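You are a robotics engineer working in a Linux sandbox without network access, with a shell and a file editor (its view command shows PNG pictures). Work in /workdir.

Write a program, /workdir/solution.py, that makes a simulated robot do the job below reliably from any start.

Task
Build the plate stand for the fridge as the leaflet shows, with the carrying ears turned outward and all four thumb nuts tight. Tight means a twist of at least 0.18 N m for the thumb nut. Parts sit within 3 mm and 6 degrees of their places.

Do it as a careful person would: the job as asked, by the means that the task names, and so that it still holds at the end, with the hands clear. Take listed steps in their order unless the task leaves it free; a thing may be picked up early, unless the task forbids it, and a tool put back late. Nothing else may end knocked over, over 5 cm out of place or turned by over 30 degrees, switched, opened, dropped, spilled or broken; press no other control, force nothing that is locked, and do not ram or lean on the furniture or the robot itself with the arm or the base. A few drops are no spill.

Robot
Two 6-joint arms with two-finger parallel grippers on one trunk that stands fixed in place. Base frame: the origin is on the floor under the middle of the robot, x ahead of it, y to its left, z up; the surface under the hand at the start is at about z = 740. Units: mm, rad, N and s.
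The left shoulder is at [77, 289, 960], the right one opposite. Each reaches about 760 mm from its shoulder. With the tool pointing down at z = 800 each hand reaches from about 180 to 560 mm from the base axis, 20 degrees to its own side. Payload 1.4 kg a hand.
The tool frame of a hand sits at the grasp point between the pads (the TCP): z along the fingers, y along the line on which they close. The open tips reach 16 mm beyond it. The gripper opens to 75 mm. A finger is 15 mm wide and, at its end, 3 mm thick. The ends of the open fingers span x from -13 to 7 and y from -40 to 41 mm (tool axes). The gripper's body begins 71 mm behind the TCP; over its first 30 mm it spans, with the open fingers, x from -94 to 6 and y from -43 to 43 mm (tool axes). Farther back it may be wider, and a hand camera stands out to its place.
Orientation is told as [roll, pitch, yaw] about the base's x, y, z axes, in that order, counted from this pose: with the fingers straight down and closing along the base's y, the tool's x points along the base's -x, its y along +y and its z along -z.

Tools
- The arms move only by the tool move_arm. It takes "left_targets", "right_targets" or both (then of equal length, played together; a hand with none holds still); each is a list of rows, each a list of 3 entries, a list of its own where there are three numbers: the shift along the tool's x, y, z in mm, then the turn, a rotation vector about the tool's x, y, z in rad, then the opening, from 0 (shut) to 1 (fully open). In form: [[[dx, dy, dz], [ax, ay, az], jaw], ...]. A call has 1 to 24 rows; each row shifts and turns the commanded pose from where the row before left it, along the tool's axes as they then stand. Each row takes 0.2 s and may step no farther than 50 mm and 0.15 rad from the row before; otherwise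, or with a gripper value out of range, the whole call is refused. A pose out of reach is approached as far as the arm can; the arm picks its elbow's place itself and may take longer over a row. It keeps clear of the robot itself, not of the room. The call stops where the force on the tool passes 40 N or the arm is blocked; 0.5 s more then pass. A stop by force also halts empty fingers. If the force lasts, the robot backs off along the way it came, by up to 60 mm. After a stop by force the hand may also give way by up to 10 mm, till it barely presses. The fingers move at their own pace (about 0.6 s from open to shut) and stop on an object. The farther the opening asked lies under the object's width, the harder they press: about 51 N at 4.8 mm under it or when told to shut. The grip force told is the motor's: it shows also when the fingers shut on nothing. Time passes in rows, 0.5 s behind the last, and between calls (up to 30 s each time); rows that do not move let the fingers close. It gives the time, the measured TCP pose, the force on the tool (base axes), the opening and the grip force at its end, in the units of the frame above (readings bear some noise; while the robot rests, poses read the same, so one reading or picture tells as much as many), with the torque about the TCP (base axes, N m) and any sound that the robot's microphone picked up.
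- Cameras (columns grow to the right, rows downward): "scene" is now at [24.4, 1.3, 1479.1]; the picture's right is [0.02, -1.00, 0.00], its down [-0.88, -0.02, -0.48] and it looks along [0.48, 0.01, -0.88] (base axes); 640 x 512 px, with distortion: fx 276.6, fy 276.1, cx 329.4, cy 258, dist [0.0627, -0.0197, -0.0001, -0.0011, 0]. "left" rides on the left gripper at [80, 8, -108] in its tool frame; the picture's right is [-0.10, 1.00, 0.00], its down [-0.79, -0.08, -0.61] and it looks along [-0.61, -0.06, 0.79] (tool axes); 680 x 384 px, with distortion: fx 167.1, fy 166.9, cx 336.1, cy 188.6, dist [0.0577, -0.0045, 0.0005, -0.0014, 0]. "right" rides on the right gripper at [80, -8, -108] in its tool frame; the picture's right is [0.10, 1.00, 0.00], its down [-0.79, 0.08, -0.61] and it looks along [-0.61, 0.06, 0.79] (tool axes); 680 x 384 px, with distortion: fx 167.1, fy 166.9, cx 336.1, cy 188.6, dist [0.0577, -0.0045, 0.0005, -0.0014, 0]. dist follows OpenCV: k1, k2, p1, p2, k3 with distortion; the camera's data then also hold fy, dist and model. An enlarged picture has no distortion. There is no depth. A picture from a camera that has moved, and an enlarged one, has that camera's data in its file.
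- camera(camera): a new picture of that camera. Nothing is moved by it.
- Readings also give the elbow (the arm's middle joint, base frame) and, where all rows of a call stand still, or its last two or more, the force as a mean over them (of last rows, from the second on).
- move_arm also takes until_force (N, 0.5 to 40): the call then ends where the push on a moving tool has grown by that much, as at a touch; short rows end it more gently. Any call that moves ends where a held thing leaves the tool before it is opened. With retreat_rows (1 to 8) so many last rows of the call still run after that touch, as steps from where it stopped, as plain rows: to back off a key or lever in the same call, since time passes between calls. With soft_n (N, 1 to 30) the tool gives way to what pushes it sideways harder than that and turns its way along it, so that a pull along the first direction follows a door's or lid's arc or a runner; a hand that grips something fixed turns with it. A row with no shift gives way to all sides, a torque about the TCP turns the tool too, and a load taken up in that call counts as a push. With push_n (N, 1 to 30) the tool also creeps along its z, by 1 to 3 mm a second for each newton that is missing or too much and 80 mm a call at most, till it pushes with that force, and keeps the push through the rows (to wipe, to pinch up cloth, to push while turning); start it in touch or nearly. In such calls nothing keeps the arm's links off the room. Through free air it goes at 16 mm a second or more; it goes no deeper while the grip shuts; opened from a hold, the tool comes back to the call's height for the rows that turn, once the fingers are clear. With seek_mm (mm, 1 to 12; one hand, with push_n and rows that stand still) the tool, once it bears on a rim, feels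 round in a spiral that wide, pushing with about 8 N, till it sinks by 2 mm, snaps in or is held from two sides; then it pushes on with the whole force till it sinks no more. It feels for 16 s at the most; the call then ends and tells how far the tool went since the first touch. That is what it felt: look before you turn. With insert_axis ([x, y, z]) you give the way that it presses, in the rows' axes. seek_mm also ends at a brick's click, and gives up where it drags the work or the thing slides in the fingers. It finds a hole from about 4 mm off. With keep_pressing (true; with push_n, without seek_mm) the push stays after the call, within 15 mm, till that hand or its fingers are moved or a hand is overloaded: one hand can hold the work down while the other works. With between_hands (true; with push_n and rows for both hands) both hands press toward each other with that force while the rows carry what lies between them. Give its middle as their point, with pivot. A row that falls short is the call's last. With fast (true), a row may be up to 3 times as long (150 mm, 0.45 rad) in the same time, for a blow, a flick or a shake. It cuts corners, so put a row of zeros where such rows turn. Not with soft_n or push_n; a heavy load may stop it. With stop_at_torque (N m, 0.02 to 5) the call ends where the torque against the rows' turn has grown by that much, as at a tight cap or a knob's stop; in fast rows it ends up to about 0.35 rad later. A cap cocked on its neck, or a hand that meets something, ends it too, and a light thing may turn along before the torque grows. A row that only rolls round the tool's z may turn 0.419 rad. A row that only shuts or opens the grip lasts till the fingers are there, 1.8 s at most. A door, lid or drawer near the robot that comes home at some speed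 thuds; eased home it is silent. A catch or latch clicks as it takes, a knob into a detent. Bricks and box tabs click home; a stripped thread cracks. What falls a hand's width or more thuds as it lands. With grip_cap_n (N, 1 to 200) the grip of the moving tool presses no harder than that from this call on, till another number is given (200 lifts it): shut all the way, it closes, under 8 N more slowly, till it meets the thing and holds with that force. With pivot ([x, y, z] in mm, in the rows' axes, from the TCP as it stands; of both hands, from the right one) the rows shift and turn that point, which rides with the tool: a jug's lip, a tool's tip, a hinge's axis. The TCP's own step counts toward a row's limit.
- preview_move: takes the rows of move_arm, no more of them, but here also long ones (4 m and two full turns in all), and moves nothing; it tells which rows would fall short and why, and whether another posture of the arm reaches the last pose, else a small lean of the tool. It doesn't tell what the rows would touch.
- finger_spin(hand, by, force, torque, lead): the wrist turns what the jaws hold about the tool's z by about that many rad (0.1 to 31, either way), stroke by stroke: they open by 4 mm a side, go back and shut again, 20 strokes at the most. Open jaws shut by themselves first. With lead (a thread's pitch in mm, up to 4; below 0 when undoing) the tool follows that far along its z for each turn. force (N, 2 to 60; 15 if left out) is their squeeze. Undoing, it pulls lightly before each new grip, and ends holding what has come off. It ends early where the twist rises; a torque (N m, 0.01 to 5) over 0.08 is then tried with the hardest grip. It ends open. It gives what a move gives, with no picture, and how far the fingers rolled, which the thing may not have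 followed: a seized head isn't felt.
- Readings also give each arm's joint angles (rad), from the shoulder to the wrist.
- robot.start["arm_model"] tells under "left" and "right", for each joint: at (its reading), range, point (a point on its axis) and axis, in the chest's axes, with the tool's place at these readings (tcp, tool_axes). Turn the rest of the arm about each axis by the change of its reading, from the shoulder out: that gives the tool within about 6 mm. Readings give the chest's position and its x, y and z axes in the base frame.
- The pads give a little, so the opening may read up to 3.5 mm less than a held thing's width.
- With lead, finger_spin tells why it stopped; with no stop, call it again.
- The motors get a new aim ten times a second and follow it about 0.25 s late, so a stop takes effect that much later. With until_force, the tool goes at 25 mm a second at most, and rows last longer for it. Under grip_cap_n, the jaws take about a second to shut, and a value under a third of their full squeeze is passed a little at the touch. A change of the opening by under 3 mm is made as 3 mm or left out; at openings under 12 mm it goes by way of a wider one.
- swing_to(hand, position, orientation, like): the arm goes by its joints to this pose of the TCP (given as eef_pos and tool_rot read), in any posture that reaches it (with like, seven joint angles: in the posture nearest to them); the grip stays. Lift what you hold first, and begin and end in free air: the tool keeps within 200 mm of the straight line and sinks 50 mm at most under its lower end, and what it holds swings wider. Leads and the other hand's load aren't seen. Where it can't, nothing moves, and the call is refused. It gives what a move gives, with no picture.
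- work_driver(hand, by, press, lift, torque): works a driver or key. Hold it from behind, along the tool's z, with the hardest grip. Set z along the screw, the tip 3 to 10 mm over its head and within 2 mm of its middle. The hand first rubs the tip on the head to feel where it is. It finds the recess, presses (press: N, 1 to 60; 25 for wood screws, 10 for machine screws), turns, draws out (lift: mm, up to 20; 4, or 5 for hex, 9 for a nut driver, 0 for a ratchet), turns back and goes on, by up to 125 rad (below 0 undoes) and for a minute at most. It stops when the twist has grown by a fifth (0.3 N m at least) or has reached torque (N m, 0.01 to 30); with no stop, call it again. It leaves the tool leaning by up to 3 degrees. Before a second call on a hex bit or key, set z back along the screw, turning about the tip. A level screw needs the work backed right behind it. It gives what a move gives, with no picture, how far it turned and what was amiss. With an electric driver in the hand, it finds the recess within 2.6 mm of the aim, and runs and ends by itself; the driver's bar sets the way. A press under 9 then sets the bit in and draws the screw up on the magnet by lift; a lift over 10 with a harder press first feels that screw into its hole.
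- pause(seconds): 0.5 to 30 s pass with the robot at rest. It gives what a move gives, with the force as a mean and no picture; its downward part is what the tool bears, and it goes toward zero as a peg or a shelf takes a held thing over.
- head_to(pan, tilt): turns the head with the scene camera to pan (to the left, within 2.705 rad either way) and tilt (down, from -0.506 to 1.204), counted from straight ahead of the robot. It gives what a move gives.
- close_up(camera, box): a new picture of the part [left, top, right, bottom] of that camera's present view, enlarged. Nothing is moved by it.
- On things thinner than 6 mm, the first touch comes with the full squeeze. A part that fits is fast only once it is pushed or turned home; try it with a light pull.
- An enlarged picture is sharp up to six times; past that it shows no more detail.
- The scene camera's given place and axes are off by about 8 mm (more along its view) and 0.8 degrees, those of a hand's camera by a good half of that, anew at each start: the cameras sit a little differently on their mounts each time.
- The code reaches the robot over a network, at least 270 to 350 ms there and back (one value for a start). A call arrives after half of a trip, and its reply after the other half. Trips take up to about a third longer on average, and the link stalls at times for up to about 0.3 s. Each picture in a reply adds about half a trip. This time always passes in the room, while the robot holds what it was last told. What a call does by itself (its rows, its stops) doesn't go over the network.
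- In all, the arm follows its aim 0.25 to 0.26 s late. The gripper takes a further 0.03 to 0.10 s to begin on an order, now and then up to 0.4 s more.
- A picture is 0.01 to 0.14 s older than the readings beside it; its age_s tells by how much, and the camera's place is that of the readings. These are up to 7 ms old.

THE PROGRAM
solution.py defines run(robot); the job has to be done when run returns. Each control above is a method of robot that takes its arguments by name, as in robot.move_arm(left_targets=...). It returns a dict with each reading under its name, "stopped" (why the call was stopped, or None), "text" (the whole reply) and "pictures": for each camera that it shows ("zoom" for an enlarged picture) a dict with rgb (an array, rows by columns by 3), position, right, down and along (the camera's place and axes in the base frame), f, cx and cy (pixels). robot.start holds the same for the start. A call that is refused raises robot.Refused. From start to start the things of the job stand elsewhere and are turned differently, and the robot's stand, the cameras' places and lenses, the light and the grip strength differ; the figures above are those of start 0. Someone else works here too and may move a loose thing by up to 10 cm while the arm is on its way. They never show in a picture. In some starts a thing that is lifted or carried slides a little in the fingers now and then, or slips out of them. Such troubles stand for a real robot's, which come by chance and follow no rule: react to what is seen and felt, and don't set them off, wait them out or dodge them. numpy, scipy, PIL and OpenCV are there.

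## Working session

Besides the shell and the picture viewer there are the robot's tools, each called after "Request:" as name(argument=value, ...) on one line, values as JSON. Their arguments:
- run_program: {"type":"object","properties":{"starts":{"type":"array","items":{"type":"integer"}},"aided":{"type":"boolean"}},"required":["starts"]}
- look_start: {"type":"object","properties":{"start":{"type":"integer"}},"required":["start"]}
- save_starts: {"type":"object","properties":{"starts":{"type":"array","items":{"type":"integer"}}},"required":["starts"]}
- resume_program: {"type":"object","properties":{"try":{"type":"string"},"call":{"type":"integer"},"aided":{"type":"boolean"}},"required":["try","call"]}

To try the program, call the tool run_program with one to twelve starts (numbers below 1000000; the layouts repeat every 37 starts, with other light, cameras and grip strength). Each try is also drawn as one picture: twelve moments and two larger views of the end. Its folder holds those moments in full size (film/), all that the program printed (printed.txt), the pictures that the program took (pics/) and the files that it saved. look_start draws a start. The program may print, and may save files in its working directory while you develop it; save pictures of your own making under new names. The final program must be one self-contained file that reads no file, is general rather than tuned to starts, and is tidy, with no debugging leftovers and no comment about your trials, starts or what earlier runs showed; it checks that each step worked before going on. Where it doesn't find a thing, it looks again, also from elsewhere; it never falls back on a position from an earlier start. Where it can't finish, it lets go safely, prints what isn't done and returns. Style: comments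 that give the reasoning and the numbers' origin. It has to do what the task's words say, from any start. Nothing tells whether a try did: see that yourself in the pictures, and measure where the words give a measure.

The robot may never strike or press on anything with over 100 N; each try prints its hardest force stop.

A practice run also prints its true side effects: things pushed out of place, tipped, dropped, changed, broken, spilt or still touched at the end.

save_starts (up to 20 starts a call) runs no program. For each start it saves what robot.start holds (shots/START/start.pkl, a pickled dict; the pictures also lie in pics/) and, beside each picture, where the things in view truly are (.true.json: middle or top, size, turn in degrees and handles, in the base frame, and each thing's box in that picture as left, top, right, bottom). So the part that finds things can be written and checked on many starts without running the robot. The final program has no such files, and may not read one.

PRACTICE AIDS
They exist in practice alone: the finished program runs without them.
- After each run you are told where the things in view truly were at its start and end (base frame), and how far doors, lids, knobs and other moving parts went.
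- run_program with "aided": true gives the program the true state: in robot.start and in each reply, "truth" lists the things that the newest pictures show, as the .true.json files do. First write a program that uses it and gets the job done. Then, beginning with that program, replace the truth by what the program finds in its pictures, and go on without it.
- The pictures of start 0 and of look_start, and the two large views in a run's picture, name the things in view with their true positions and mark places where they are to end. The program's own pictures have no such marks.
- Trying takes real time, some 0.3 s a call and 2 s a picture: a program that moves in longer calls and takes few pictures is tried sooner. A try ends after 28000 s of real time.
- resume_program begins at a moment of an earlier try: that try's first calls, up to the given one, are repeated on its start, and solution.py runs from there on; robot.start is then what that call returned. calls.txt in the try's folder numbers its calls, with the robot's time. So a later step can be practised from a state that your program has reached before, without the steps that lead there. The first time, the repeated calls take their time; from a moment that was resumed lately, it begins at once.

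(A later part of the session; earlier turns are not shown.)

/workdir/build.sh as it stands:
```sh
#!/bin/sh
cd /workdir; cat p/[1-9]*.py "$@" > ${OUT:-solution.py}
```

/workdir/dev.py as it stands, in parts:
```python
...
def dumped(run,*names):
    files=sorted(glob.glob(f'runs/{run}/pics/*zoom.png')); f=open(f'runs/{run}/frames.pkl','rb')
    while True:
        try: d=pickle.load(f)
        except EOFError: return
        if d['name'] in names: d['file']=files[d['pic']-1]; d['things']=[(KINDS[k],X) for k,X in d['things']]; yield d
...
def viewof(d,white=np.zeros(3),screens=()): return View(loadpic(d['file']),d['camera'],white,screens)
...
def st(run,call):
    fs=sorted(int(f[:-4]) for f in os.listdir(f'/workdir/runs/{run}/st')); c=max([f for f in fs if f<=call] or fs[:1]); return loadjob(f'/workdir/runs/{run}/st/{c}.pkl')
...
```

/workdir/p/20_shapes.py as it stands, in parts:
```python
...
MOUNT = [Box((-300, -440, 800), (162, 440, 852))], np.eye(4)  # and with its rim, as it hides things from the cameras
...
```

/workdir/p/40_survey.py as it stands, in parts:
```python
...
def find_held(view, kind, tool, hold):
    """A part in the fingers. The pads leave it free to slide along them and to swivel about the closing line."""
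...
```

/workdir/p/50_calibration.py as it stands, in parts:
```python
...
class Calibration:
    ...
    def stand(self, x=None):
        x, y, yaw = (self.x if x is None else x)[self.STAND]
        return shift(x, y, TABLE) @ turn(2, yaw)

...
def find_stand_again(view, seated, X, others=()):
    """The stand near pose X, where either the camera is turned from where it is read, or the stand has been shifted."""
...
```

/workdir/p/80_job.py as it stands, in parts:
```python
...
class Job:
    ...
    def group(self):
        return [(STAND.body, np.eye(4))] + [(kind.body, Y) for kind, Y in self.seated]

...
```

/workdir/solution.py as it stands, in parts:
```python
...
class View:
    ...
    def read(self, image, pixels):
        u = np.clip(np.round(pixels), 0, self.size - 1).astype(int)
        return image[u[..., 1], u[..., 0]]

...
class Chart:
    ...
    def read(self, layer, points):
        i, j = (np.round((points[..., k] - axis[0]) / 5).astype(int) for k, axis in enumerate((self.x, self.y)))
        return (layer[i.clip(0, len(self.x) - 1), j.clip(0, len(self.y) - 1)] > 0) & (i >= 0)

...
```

```bash
cd /workdir; cat p/40_survey.py; nproc; python -c "
import cv2,numpy,scipy; print(cv2.__version__,numpy.__version__,scipy.__version__,cv2.getNumThreads())"; lscpu | grep -E "Model name|MHz|Thread|Core"
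```

```text
# ------------------------------------------------------------------------------------ survey

MAT = 8.0  # thickness of the kit's mats, and again the height of the rails on them
CARD, LEAN = 330.0, 0.15  # the leaflet's height at most, and how much it leans back at least
LEVEL = (20, 20, 10, 0.03, 0.03, 0.1)  # how far off the stand may seem to a camera that is a little off


def lying(kind, height, rocking):
    """How far a resting part may be from its guess: `height` mm up or down, its ends `rocking` mm more."""
    return 15, 15, height, rocking / kind.size, rocking / kind.size, 0.1


class Part:
    def __init__(self, kind, X, good=1.0, close=False):
        self.kind, self.X, self.good = kind, X, good
        self.close = close  # whether X comes from a hand's camera

    @property
    def centre(self):
        return self.kind.centre(self.X)

    @property
    def thing(self):
        return self.kind.body, self.X

    def is_near(self, other):
        return self.kind is other.kind and norm(self.centre - other.centre) < 17


def morph(layer, operation, rows, columns):
    return cv2.morphologyEx(layer, operation, np.ones((rows, columns)))


def blobs(layer, rows, columns, least):
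    """The groups of more than `least` cells, largest first, where gaps of so many cells don't part a group."""
    _, labels, stats, _ = cv2.connectedComponentsWithStats(morph(layer, cv2.MORPH_CLOSE, rows, columns))
    return [cv2.findNonZero(layer * (labels == k)) for k in 1 + np.argsort(-stats[1:, 4]) if stats[k, 4] > least]


def best_rectangle(score):
    """The corners of the rectangle of cells, at any angle and within 60 cells of the score's peak, in which it sums highest."""
    peak, options = cv2.minMaxLoc(cv2.GaussianBlur(score, (0, 0), 12))[3], []
    for angle in range(-45, 45):
        M = cv2.getRotationMatrix2D(peak, angle, 1)
        M[:, 2] += 60 - np.array(peak)
        window, spans = cv2.warpAffine(score, M, (120, 120)), [(50, 70), (50, 70)]
        for axis in (0, 1, 0, 1):
            sums = np.r_[0, window.take(range(*spans[1 - axis]), 1 - axis).sum(1 - axis).cumsum()]
            spans[axis] = sums[:60].argmin(), 61 + sums[61:].argmax()
        (top, bottom), (left, right) = spans
        corners = np.array([(left, top, 1), (right - 1, top, 1), (right - 1, bottom - 1, 1), (left, bottom - 1, 1)])
        options.append((np.ptp(sums[[left, right]]), corners @ cv2.invertAffineTransform(M).T))
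    return np.int32(max(options, key=lambda option: option[0])[1].round())


class Chart:
    """The table from above in 5 mm cells: its extent, the mats on it, and where the leaflet stands."""

    def __init__(self, view, things):
        self.x, self.y = np.arange(150, 900, 5.0), np.arange(-800, 850, 5.0)
        grid = np.dstack(np.meshgrid(self.x, self.y, indexing="ij"))
        bare = np.uint8(~np.any([view.silhouette(body, X) for body, X in things], axis=0))

        def layer(image, height):
            u = view.pixels(np.insert(grid, 2, height, axis=2))
            return np.uint8(view.read(image, u) * view.inside(u) > 0.5)

        wood = morph(layer(view.colours["wood"], TABLE), cv2.MORPH_OPEN, 3, 3)
        # The table is 1.2 m wide; what else is orange stands beside it.
        deep = wood.sum(0) > 25
        middle = self.y[np.convolve(deep, np.ones(240), "same").argmax()]
        self.sides = self.y[deep & (abs(self.y - middle) < 630)][[0, -1]]
        across = (self.y >= self.sides[0]) & (self.y <= self.sides[1])
        self.table = np.uint8(np.outer((self.x >= self.x[wood.sum(1) > 40][0]) & (self.x < 800), across))
        # Unless its near edge shows beside the mounting plate, it goes on out of the picture and under the plate.
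        shown = layer(np.ones_like(view.colours["wood"]), TABLE) * (across & (abs(self.y) > 530))
        self.edge = 5 + self.x[(self.x < 280) & (shown.sum(1) > 8) & ((shown & wood).sum(1) < 0.2 * shown.sum(1))].max(initial=105)
        inner = morph(self.table, cv2.MORPH_ERODE, 1, 9)
        # The leaflet is the one large white thing; the near edge of its outline is where it stands.
        white = layer(view.colours["white"] * bare, TABLE) & inner & (self.x > 500)[:, None]
        self.leaflet = None
        for cells in blobs(morph(white, cv2.MORPH_OPEN, 2, 7), 5, 15, 400)[:1]:
            card = cv2.fillConvexPoly(np.zeros_like(white), cv2.convexHull(cells), 1)
            near = np.where(card.any(0), self.x[card.argmax(0)], np.inf)
            foot = np.flatnonzero(near < np.median(near[np.isfinite(near)]) + 45)
            line = cv2.fitLine(np.float32(np.column_stack([self.y[foot], near[foot]])), cv2.DIST_FAIR, 3, 0.01, 0.01)[:, 0]
            self.leaflet = np.array([(line[3] + (y - line[2]) * line[1] / line[0], y) for y in self.y[foot[[0, -1]]]])
            self.table &= 1 - morph(card, cv2.MORPH_DILATE, 3, 7)
        # The mats are the large blue-grey rectangles; parts on them cut them into strips.
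        grey, wood = (layer(view.colours[colour] * bare, TABLE + MAT) for colour in ("grey", "wood"))
        grey = morph(grey & self.table & inner & (self.x > self.edge + 10)[:, None], cv2.MORPH_OPEN, 2, 7)
        # Wood between two strips may be a bar, so it counts little against a mat.
        score = np.float32(grey - 0.02 - wood * (1 - 0.75 * morph(grey, cv2.MORPH_CLOSE, 19, 7)))
        self.mats = np.zeros_like(grey)
        for _ in range(2):
            mat = cv2.fillConvexPoly(np.zeros_like(grey), best_rectangle(score), 1)
            self.mats |= mat * ((mat & grey).sum() > 500)
            score[mat > 0] = -1
        # Edges on the mats that are none of the things are rails and pegs.
        edges = np.float32(morph(bare, cv2.MORPH_ERODE, 9, 9) & (norm(np.dstack(view.slopes), axis=2) > 3 * view.noise))
        self.clutter = layer(2.5 * cv2.GaussianBlur(edges, (0, 0), 2), TABLE + 2 * MAT) & morph(self.mats, cv2.MORPH_ERODE, 5, 5)

    def read(self, layer, points):
        i, j = (np.round((points[..., k] - axis[0]) / 5).astype(int) for k, axis in enumerate((self.x, self.y)))
        return (layer[i.clip(0, len(self.x) - 1), j.clip(0, len(self.y) - 1)] > 0) & (i >= 0)

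    def on_table(self, points):
        return self.read(self.table, np.maximum(points, (260, -np.inf, 0))) & (points[..., 0] > self.edge + 10)

    def height(self, points):
        return TABLE + MAT * self.read(self.mats, points)


def floor_under(chart, kind, X, stand):
    """The height on which a part's lowest point probably lies."""
    x, y, _ = put(inv(stand), kind.centre(X))
    if abs(x) < 135 and abs(y) < 75:
        return TABLE + (BOSS_TOP if np.hypot(x, y) < 50 else BOARD_TOP)
    core = balls(kind.body, X)
    on_mat = chart.read(chart.mats, core[core[:, 2] - core[:, 3] < kind.bottom(X) + 5]).mean()
    # Bars and ears are laid out on rails, though an ear may have slipped off them.
    return TABLE + ramp(on_mat, 0.1, 0.6) * MAT * {BAR: 2, EAR: 1.6}.get(kind, 1)


def seed_map(view, colour, scale):
    """High where a part of that colour may be."""
    if colour != "steel":
        return view.colours[colour].copy()
    # A steel nut differs little from the mat, but it has edges that run every way.
    gx, gy = ((g / view.noise).clip(-5, 5) for g in view.slopes)
    xx, xy, yy = (cv2.GaussianBlur((a * b).sum(2), (0, 0), 8 * scale) for a, b in ((gx, gx), (gx, gy), (gy, gy)))
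    weaker = (xx + yy) / 2 - np.hypot((xx - yy) / 2, xy)
    # Its dark bore is filled in first, and then the thin seams along other things' edges are taken out.
    steel = morph(view.colours["steel"], cv2.MORPH_CLOSE, int(8 * scale), int(8 * scale))
    steel = morph(steel, cv2.MORPH_OPEN, int(10 * scale), int(10 * scale))
    return ramp(np.sqrt(weaker.clip(0)), 1.0, 2.2) * cv2.GaussianBlur(steel, (0, 0), 5 * scale)


def merit(view, kind, fit):
    """How surely a fit is a real part (0 to 1)."""
    # From close by the outline says nearly all; and in the hand's shadow, white takes on the table's colour.
    benefit = 0.8 * ramp(view.scale(fit.X[:3, 3]), 1.8, 3)
    # An outline that is mostly hidden fits anywhere.
    share = fit.count / max(1, len(view.outline([(kind.body, fit.X)])[0]))
    good = fit.good * max(benefit, ramp(fit.colour, 0.4, 0.8)) * ramp(share, 0.1, 0.6)
    if kind is NUT and good:
        # Gloss on the table and light from pine on the mat look like steel too, but they go on beyond the outline.
        pixel = view.scale(fit.X[:3, 3])
        round_it = view.silhouette(kind.body, fit.X, int(7 * pixel)) & ~view.silhouette(kind.body, fit.X, int(3 * pixel))
        good = min(1.0, 1.15 * good) * ramp(view.colours["steel"][round_it].mean(), 0.55, 0.2)
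    return float(good)


# The order of the search, the usual ways to lie first: the colour that gives a part away, over
# what radius it is averaged (mm), its least peak, and the kinds with the group of rests that may show so.
SEEDS = (("green", 4, 0.5, ((RING, 0), (BAR, 0), (EAR, 0), (EAR, 1), (BAR, 1), (EAR, 2))),
         ("black", 5, 0.6, ((LONG, 0), (LONG, 1))),
         ("white", 4, 0.5, ((SHORT, 0), (SHORT, 1))),
         ("pine", 7, 0.3, ((BAR, 2), (BAR, 3))),
         ("steel", 2, 0.3, ((NUT, 0), (NUT, 1))))
SURE, SEEN, LIKELY, DOUBTFUL = 0.72, 0.62, 0.5, 0.38  # shares of an outline that lie on edges


def search(view, chart, stand, known, wanted):
    """The loose parts in a view, other than the things already known; `wanted` counts them by kind."""
    ground = view.ground(np.dstack(np.meshgrid(*map(np.arange, view.size))), TABLE)
    open_ = chart.on_table(ground)
    near, by_plate = open_ & (ground[..., 0] < 300), np.zeros_like(open_)
    open_[near] = ~view.hidden(ground[near], [MOUNT], 2)
    # The plate's black rim can pass for a long sleeve, where the camera is off by up to 2 degrees.
    by_plate[near] = view.hidden(ground[near], [MOUNT], 3 + 0.035 * norm(view.camera[:3, 3] - (PLATE.hi[0], 0, PLATE.hi[2])))
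    scale = view.scale(view.ground(view.size / 2, TABLE))
    margin, known, found = 1 + int(2 * scale), list(known), []
    # A part that has slipped may lie on the board, so of the stand only boss and rods are left out.
    for body, X in known:
        open_ &= ~view.silhouette(body[1:] if body is STAND.body else body, X, margin)
    board = view.silhouette(STAND.body[:1], stand, margin)

    def lacking(kind):
        return sum(p.kind is kind and p.good > SURE for p in found) < wanted.get(kind, 0)

    for colour, radius, least, kinds in SEEDS:
        rest = seed_map(view, colour, scale) * (open_ & ~{"pine": board, "black": by_plate}.get(colour, np.False_))
        for _ in range(16):
            _, height, _, seed = cv2.minMaxLoc(cv2.GaussianBlur(rest, (0, 0), radius * scale))
            if height < least or not any(lacking(kind) for kind, _ in kinds):
                break
            best = None
            for kind, which in kinds:
                if lacking(kind) and (best is None or best.good < SURE):
                    guesses = [kind.resting(R, np.zeros(2), TABLE + (BOARD_TOP if board[seed[::-1]] else 6)) for R in kind.rests[which]]
                    guesses = [shift(*view.ground(seed, kind.centre(X)[2])[:2]) @ X for X in guesses]
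                    fit = view.match(kind, guesses, 55 if colour == "green" and kind is BAR else kind.size,
                                     lying(kind, kind.size / 16, 2.5), [MOUNT, *known], seed=seed)
                    good = merit(view, kind, fit)
                    # A disc seen aslant also fits at the mirrored tilt, so a rarer way to lie has to fit clearly better.
                    needed = DOUBTFUL if best is None else best.good + 0.12 * (best.kind is kind and (kind.round or tilt_of(fit.X) > 1.2))
                    if view.silhouette(kind.body, fit.X, margin)[seed[::-1]] and good > needed:
                        best = Part(kind, fit.X, good)
            if best and not any(best.is_near(part) and best.good < part.good + 0.1 for part in found):
                # One view can't tell near from high: slide it along the ray onto what it lies on.
                lift = floor_under(chart, best.kind, best.X, stand) - best.kind.bottom(best.X)
                best.X = shift(*(view.ground(view.pixels(best.centre), best.centre[2] + lift) - best.centre)) @ best.X
                best.X = view.fit([(best.kind.body, np.eye(4))], best.X, lying(best.kind, 2, 4),
                                  others=view.overlapping([MOUNT, *known], best.centre, best.kind.size), widths=(3, 2, 2)).X
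                found = [part for part in found if not best.is_near(part)] + [best]
                if best.good > LIKELY:
                    covered = view.silhouette(*best.thing, margin)
                    open_ &= ~covered
                    rest[covered] = 0
                    known.append(best.thing)
            cv2.circle(rest, seed, int(max(16, 4 * radius) * scale), 0, -1)
    found.sort(key=lambda p: -p.good)
    return [p for kind, count in wanted.items() for p in [p for p in found if p.kind is kind][:count]]


def find_again(view, part, others, thorough):
    """A part close to where it was seen, and how surely. If thorough, it may also lie in another way."""
    kind, options = part.kind, [[part.X]]
    if thorough:
        options += [[kind.resting(R, part.centre, kind.bottom(part.X)) for R in rests] for rests in kind.rests]
    best = part.X, 0.0
    for guesses in options:
        fit = view.match(kind, guesses, 16, lying(kind, 5, 4), others)
        good = merit(view, kind, fit)
        # A flat part's outline is much the same either way up, so to be turned over it has to fit clearly better.
        turned = kind is BAR and fit.X[:3, 2] @ part.X[:3, 2] < 0.7 or kind is EAR and tilt_of(fit.X) > 1.2 + tilt_of(best[0])
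        if good > best[1] + 0.15 * turned:
            best = fit.X, good
        if best[1] > 0.8:
            break
    return best


def find_held(view, kind, tool, hold):
    """A part in the fingers. The pads leave it free to slide along them and to swivel about the closing line."""
    X, pads = tool @ inv(hold), tool @ shift(z=TIP - 7)
    sigma, scale = np.array([4, 0.7, 3, 0.015, 0.06, 0.015]), view.scale(pads[:3, 3])
    starts = [X]
    for pitch in (0, 0.07, -0.07, 0.2, -0.2):
        start = pads @ turn(1, pitch) @ inv(pads) @ X
        step = view.slide([(kind.body, start)], int(9 * scale))[1]
        starts.append(shift(*view.camera[:3, :2] @ step / scale) @ start)

    def worth(fit):
        # Seen end on, a sleeve's top alone fits at many tilts; but mostly a part stays as it was taken.
        moved = untwist(inv(pads) @ fit.X @ inv(X) @ pads)
        return fit.explained - 5 * np.log1p(np.square(moved / (5, 1, 5, 0.015, 0.015, 0.015))).sum()

    return max((view.fit([(kind.body, np.eye(4))], start, sigma, X, tool, [MOUNT], (12, 9, 6, 4, 3, 2, 2)) for start in starts), key=worth)


def find_in_air(view, kind, X, others):
    """A part that the other hand holds out, near X."""
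    scale = view.scale(kind.centre(X))
    step = view.slide([(kind.body, X)], int(min(14 * scale, 100)))[1]
    fits = [view.fit([(kind.body, np.eye(4))], start, (5, 5, 5, 0.04, 0.04, 0.04), X, others=others, widths=(14, 11, 8, 6, 4, 3, 2, 2))
            for start in (X, shift(*view.camera[:3, :2] @ step / scale) @ X)]
    return max(fits, key=lambda fit: fit.explained)


def find_stand(view, seated):
    """The stand, with the parts that are in it, anywhere in a view."""
    scale = view.scale(view.ground(view.size / 2, TABLE))
    peaks = cv2.GaussianBlur(view.colours["pine"], (0, 0), 50 * scale)
    best = None
    for _ in range(3):
        seed = cv2.minMaxLoc(peaks)[3]
        guesses = [shift(*view.ground(seed, TABLE + BOARD_TOP)[:2], TABLE) @ R for R in STAND.rests[0]]
        if seated:
            guesses += [X @ turn(2, np.pi) for X in guesses]
        fit = view.match(STAND, guesses, 110, LEVEL, extra=seated)
        fit = view.fit([(STAND.body, np.eye(4)), *seated], fit.X, LEVEL, widths=(12, 10, 8, 6, 4, 3, 2, 2))
        if best is None or fit.good > best.good:
            best = fit
        if best.good > SURE:
            break
        cv2.circle(peaks, seed, int(120 * scale), 0, -1)
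    return best


2
4.12.0 2.3.5 1.16.1 2bash: lscpu: command not found
```

```bash
cd /workdir; env | grep -i thread; cat > t_prof.py <<'E'
from dev import *
import cProfile,pstats
run='031_start33'
job=st(run,356)
ds=[d for d in dumped(run,'stand','hold','part') if 300<d['call']<420]
def work():
    for d in ds:
        v=viewof(d,job.rig.white if hasattr(job.rig,'white') else np.zeros(3),[(MOUNT[0],MOUNT[1])])
        if d['name']=='stand':
            f=find_stand_again(v,job.group[1:],job.cal.stand(),[])
        elif d['name']=='hold':
            find_held(v,d['things'][0][0],d['tool'],d['prior'])
t,c=time.time(),time.process_time()
if len(sys.argv)>1:
    pr=cProfile.Profile(); pr.runcall(work); pstats.Stats(pr).sort_stats('cumtime').print_stats(22)
else: work()
print(len(ds),'wall',time.time()-t,'cpu',time.process_time()-c)
E
python t_prof.py; OMP_NUM_THREADS=1 python t_prof.py p | cut -c1-150 | grep -v "^$"; grep -n "def hidden" -A32 p/20_shapes.py
```

```text
38 wall 86.40042662620544 cpu 86.364919595
         42356034 function calls (42333372 primitive calls) in 111.725 seconds
   Ordered by: cumulative time
   List reduced from 246 to 22 due to restriction <22>
   ncalls  tottime  percall  cumtime  percall filename:lineno(function)
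        1    0.001    0.001  111.725  111.725 /workdir/t_prof.py:6(work)
       18    0.004    0.000  103.232    5.735 /workdir/p/50_calibration.py:96(find_stand_again)
      546    1.664    0.003   89.450    0.164 /workdir/p/30_vision.py:183(fit)
      410    0.004    0.000   75.309    0.184 /workdir/p/50_calibration.py:101(refined)
     4160    2.255    0.001   73.643    0.018 /workdir/p/30_vision.py:148(outline)
    12448    0.031    0.000   36.712    0.003 /workdir/p/30_vision.py:138(hidden)
    12448    0.816    0.000   36.680    0.003 /workdir/p/20_shapes.py:116(hidden)
   326248    4.996    0.000   25.610    0.000 /workdir/p/20_shapes.py:72(edges)
      252    2.447    0.010   18.067    0.072 /workdir/p/30_vision.py:227(slide)
       13    0.007    0.001   17.918    1.378 /workdir/p/30_vision.py:258(match)
   158799    2.508    0.000   16.692    0.000 /workdir/p/20_shapes.py:5(circle)
    57417    4.795    0.000   15.548    0.000 /workdir/p/20_shapes.py:24(hides)
   418742   15.175    0.000   15.175    0.000 {method 'reduce' of 'numpy.ufunc' objects}
   126123    6.401    0.000   14.799    0.000 /workdir/p/20_shapes.py:98(hides)
     3908    8.320    0.002   14.267    0.004 /workdir/p/30_vision.py:167(seek)
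488937/473952    0.330    0.000   10.314    0.000 {built-in method builtins.sorted}
      117    0.018    0.000    9.994    0.085 /workdir/p/50_calibration.py:107(with_camera_turned)
   256799    1.797    0.000    8.372    0.000 /workdir/p/20_shapes.py:39(edges)
      304    0.114    0.000    8.341    0.027 /workdir/p/30_vision.py:210(paint)
   496744    5.675    0.000    6.947    0.000 /workdir/p/10_geometry.py:56(put)
38 wall 111.7277820110321 cpu 111.69541725399999
116:def hidden(eye, points, things, grow):
117-    """Which points are behind any of the things [(body, pose)], each grown by so many mm."""
118-    out = np.zeros(len(points), bool)
119-    for body, X in things:
120-        back = inv(X)
121-        own_eye, own_points = put(back, eye), put(back, points)
122-        for solid in body:
123-            out |= solid.hides(own_eye, own_points, grow)
124-    return out
125-
126-
127-def balls(body, X):
128-    """The core of a body at pose X as rows of x, y, z, radius."""
129-    return np.vstack([np.column_stack([put(X, s.core), np.full(len(s.core), s.ball)]) for s in body])
130-
131-
132-# The hand in tool axes. Tip and body sizes are given with the robot; the fingers' flare and
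133-# the camera on its stalk were measured in pictures of the hand. A finger's y counts from its
134-# inner face.
135-TIP = 16.0
136-FINGER = [Hull([(x, y, z) for z, back, thick in rows for x in (back, 7) for y in (0, thick)])
137-          for rows in (((TIP, -7, 3), (-10, -22, 9)), ((-10, -22, 9), (-35, -52, 20)),
138-                       ((-35, -52, 20), (-52, -94, 29), (-62, -94, 29)))]
139-PALM = [Box((-94, -43, -105), (6, 43, -62)), Box((-75, -31, -150), (-13, 31, -105)),
140-        Box((-13, -16, -126), (76, 16, -112)), Box((71, -22, -135), (104, 22, -102))]
141-PLATE = Box((-300, -420, 800), (158, 420, 852))  # the robot's mounting plate in the base frame, as preview_move tells it
142-MOUNT = [Box((-300, -440, 800), (162, 440, 852))], np.eye(4)  # and with its rim, as it hides things from the cameras
143-MIRROR = np.diag([1.0, -1.0, 1.0, 1.0])
144-
145-
146-def hand_at(T, opening):
147-    """The hand as a list of (body, pose)."""
148-    return [(PALM[:2], T), (FINGER, T @ shift(y=opening / 2)), (FINGER, T @ MIRROR @ shift(y=opening / 2))]
```

```bash
cd /workdir; for r in runs/031_*; do echo $r $(stat -c %y $r/ov/* | sort | sed -n '1p;$p' | cut -c12-19) $(stat -c %y $r/log.txt | cut -c12-19) $(stat -c %y $r/calls.txt | cut -c12-19); done
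```

```text
runs/031_start26 23:38:28 01:19:04 01:19:04 00:00:00
runs/031_start27 23:38:21 01:33:35 01:33:35 00:00:00
runs/031_start28 23:36:44 01:37:41 01:37:41 00:00:00
runs/031_start29 23:37:48 01:43:04 01:43:04 00:00:00
runs/031_start30 23:38:03 01:22:55 01:22:55 00:00:00
runs/031_start31 23:37:51 01:14:32 01:14:32 00:00:00
runs/031_start32 23:38:37 01:24:06 01:24:06 00:00:00
runs/031_start33 23:38:45 01:26:55 01:26:55 00:00:00
runs/031_start34 23:36:42 01:21:40 01:21:40 00:00:00
runs/031_start35 23:38:47 01:18:34 01:18:34 00:00:00
runs/031_start36 23:36:48 01:25:19 01:25:19 00:00:00
runs/031_start95 23:38:01 01:23:12 01:23:12 00:00:00
```

```bash
cd /workdir; cp -r p p_bak9; ./build.sh devrun.py; python -c "import ast;ast.parse(open('solution.py').read())"; grep -n "^RESUME" solution.py; df -h /workdir | tail -1; pgrep -a python
```

```text
2969:RESUME = None
/dev/vda        252G  9.6G   72G  12% /
```

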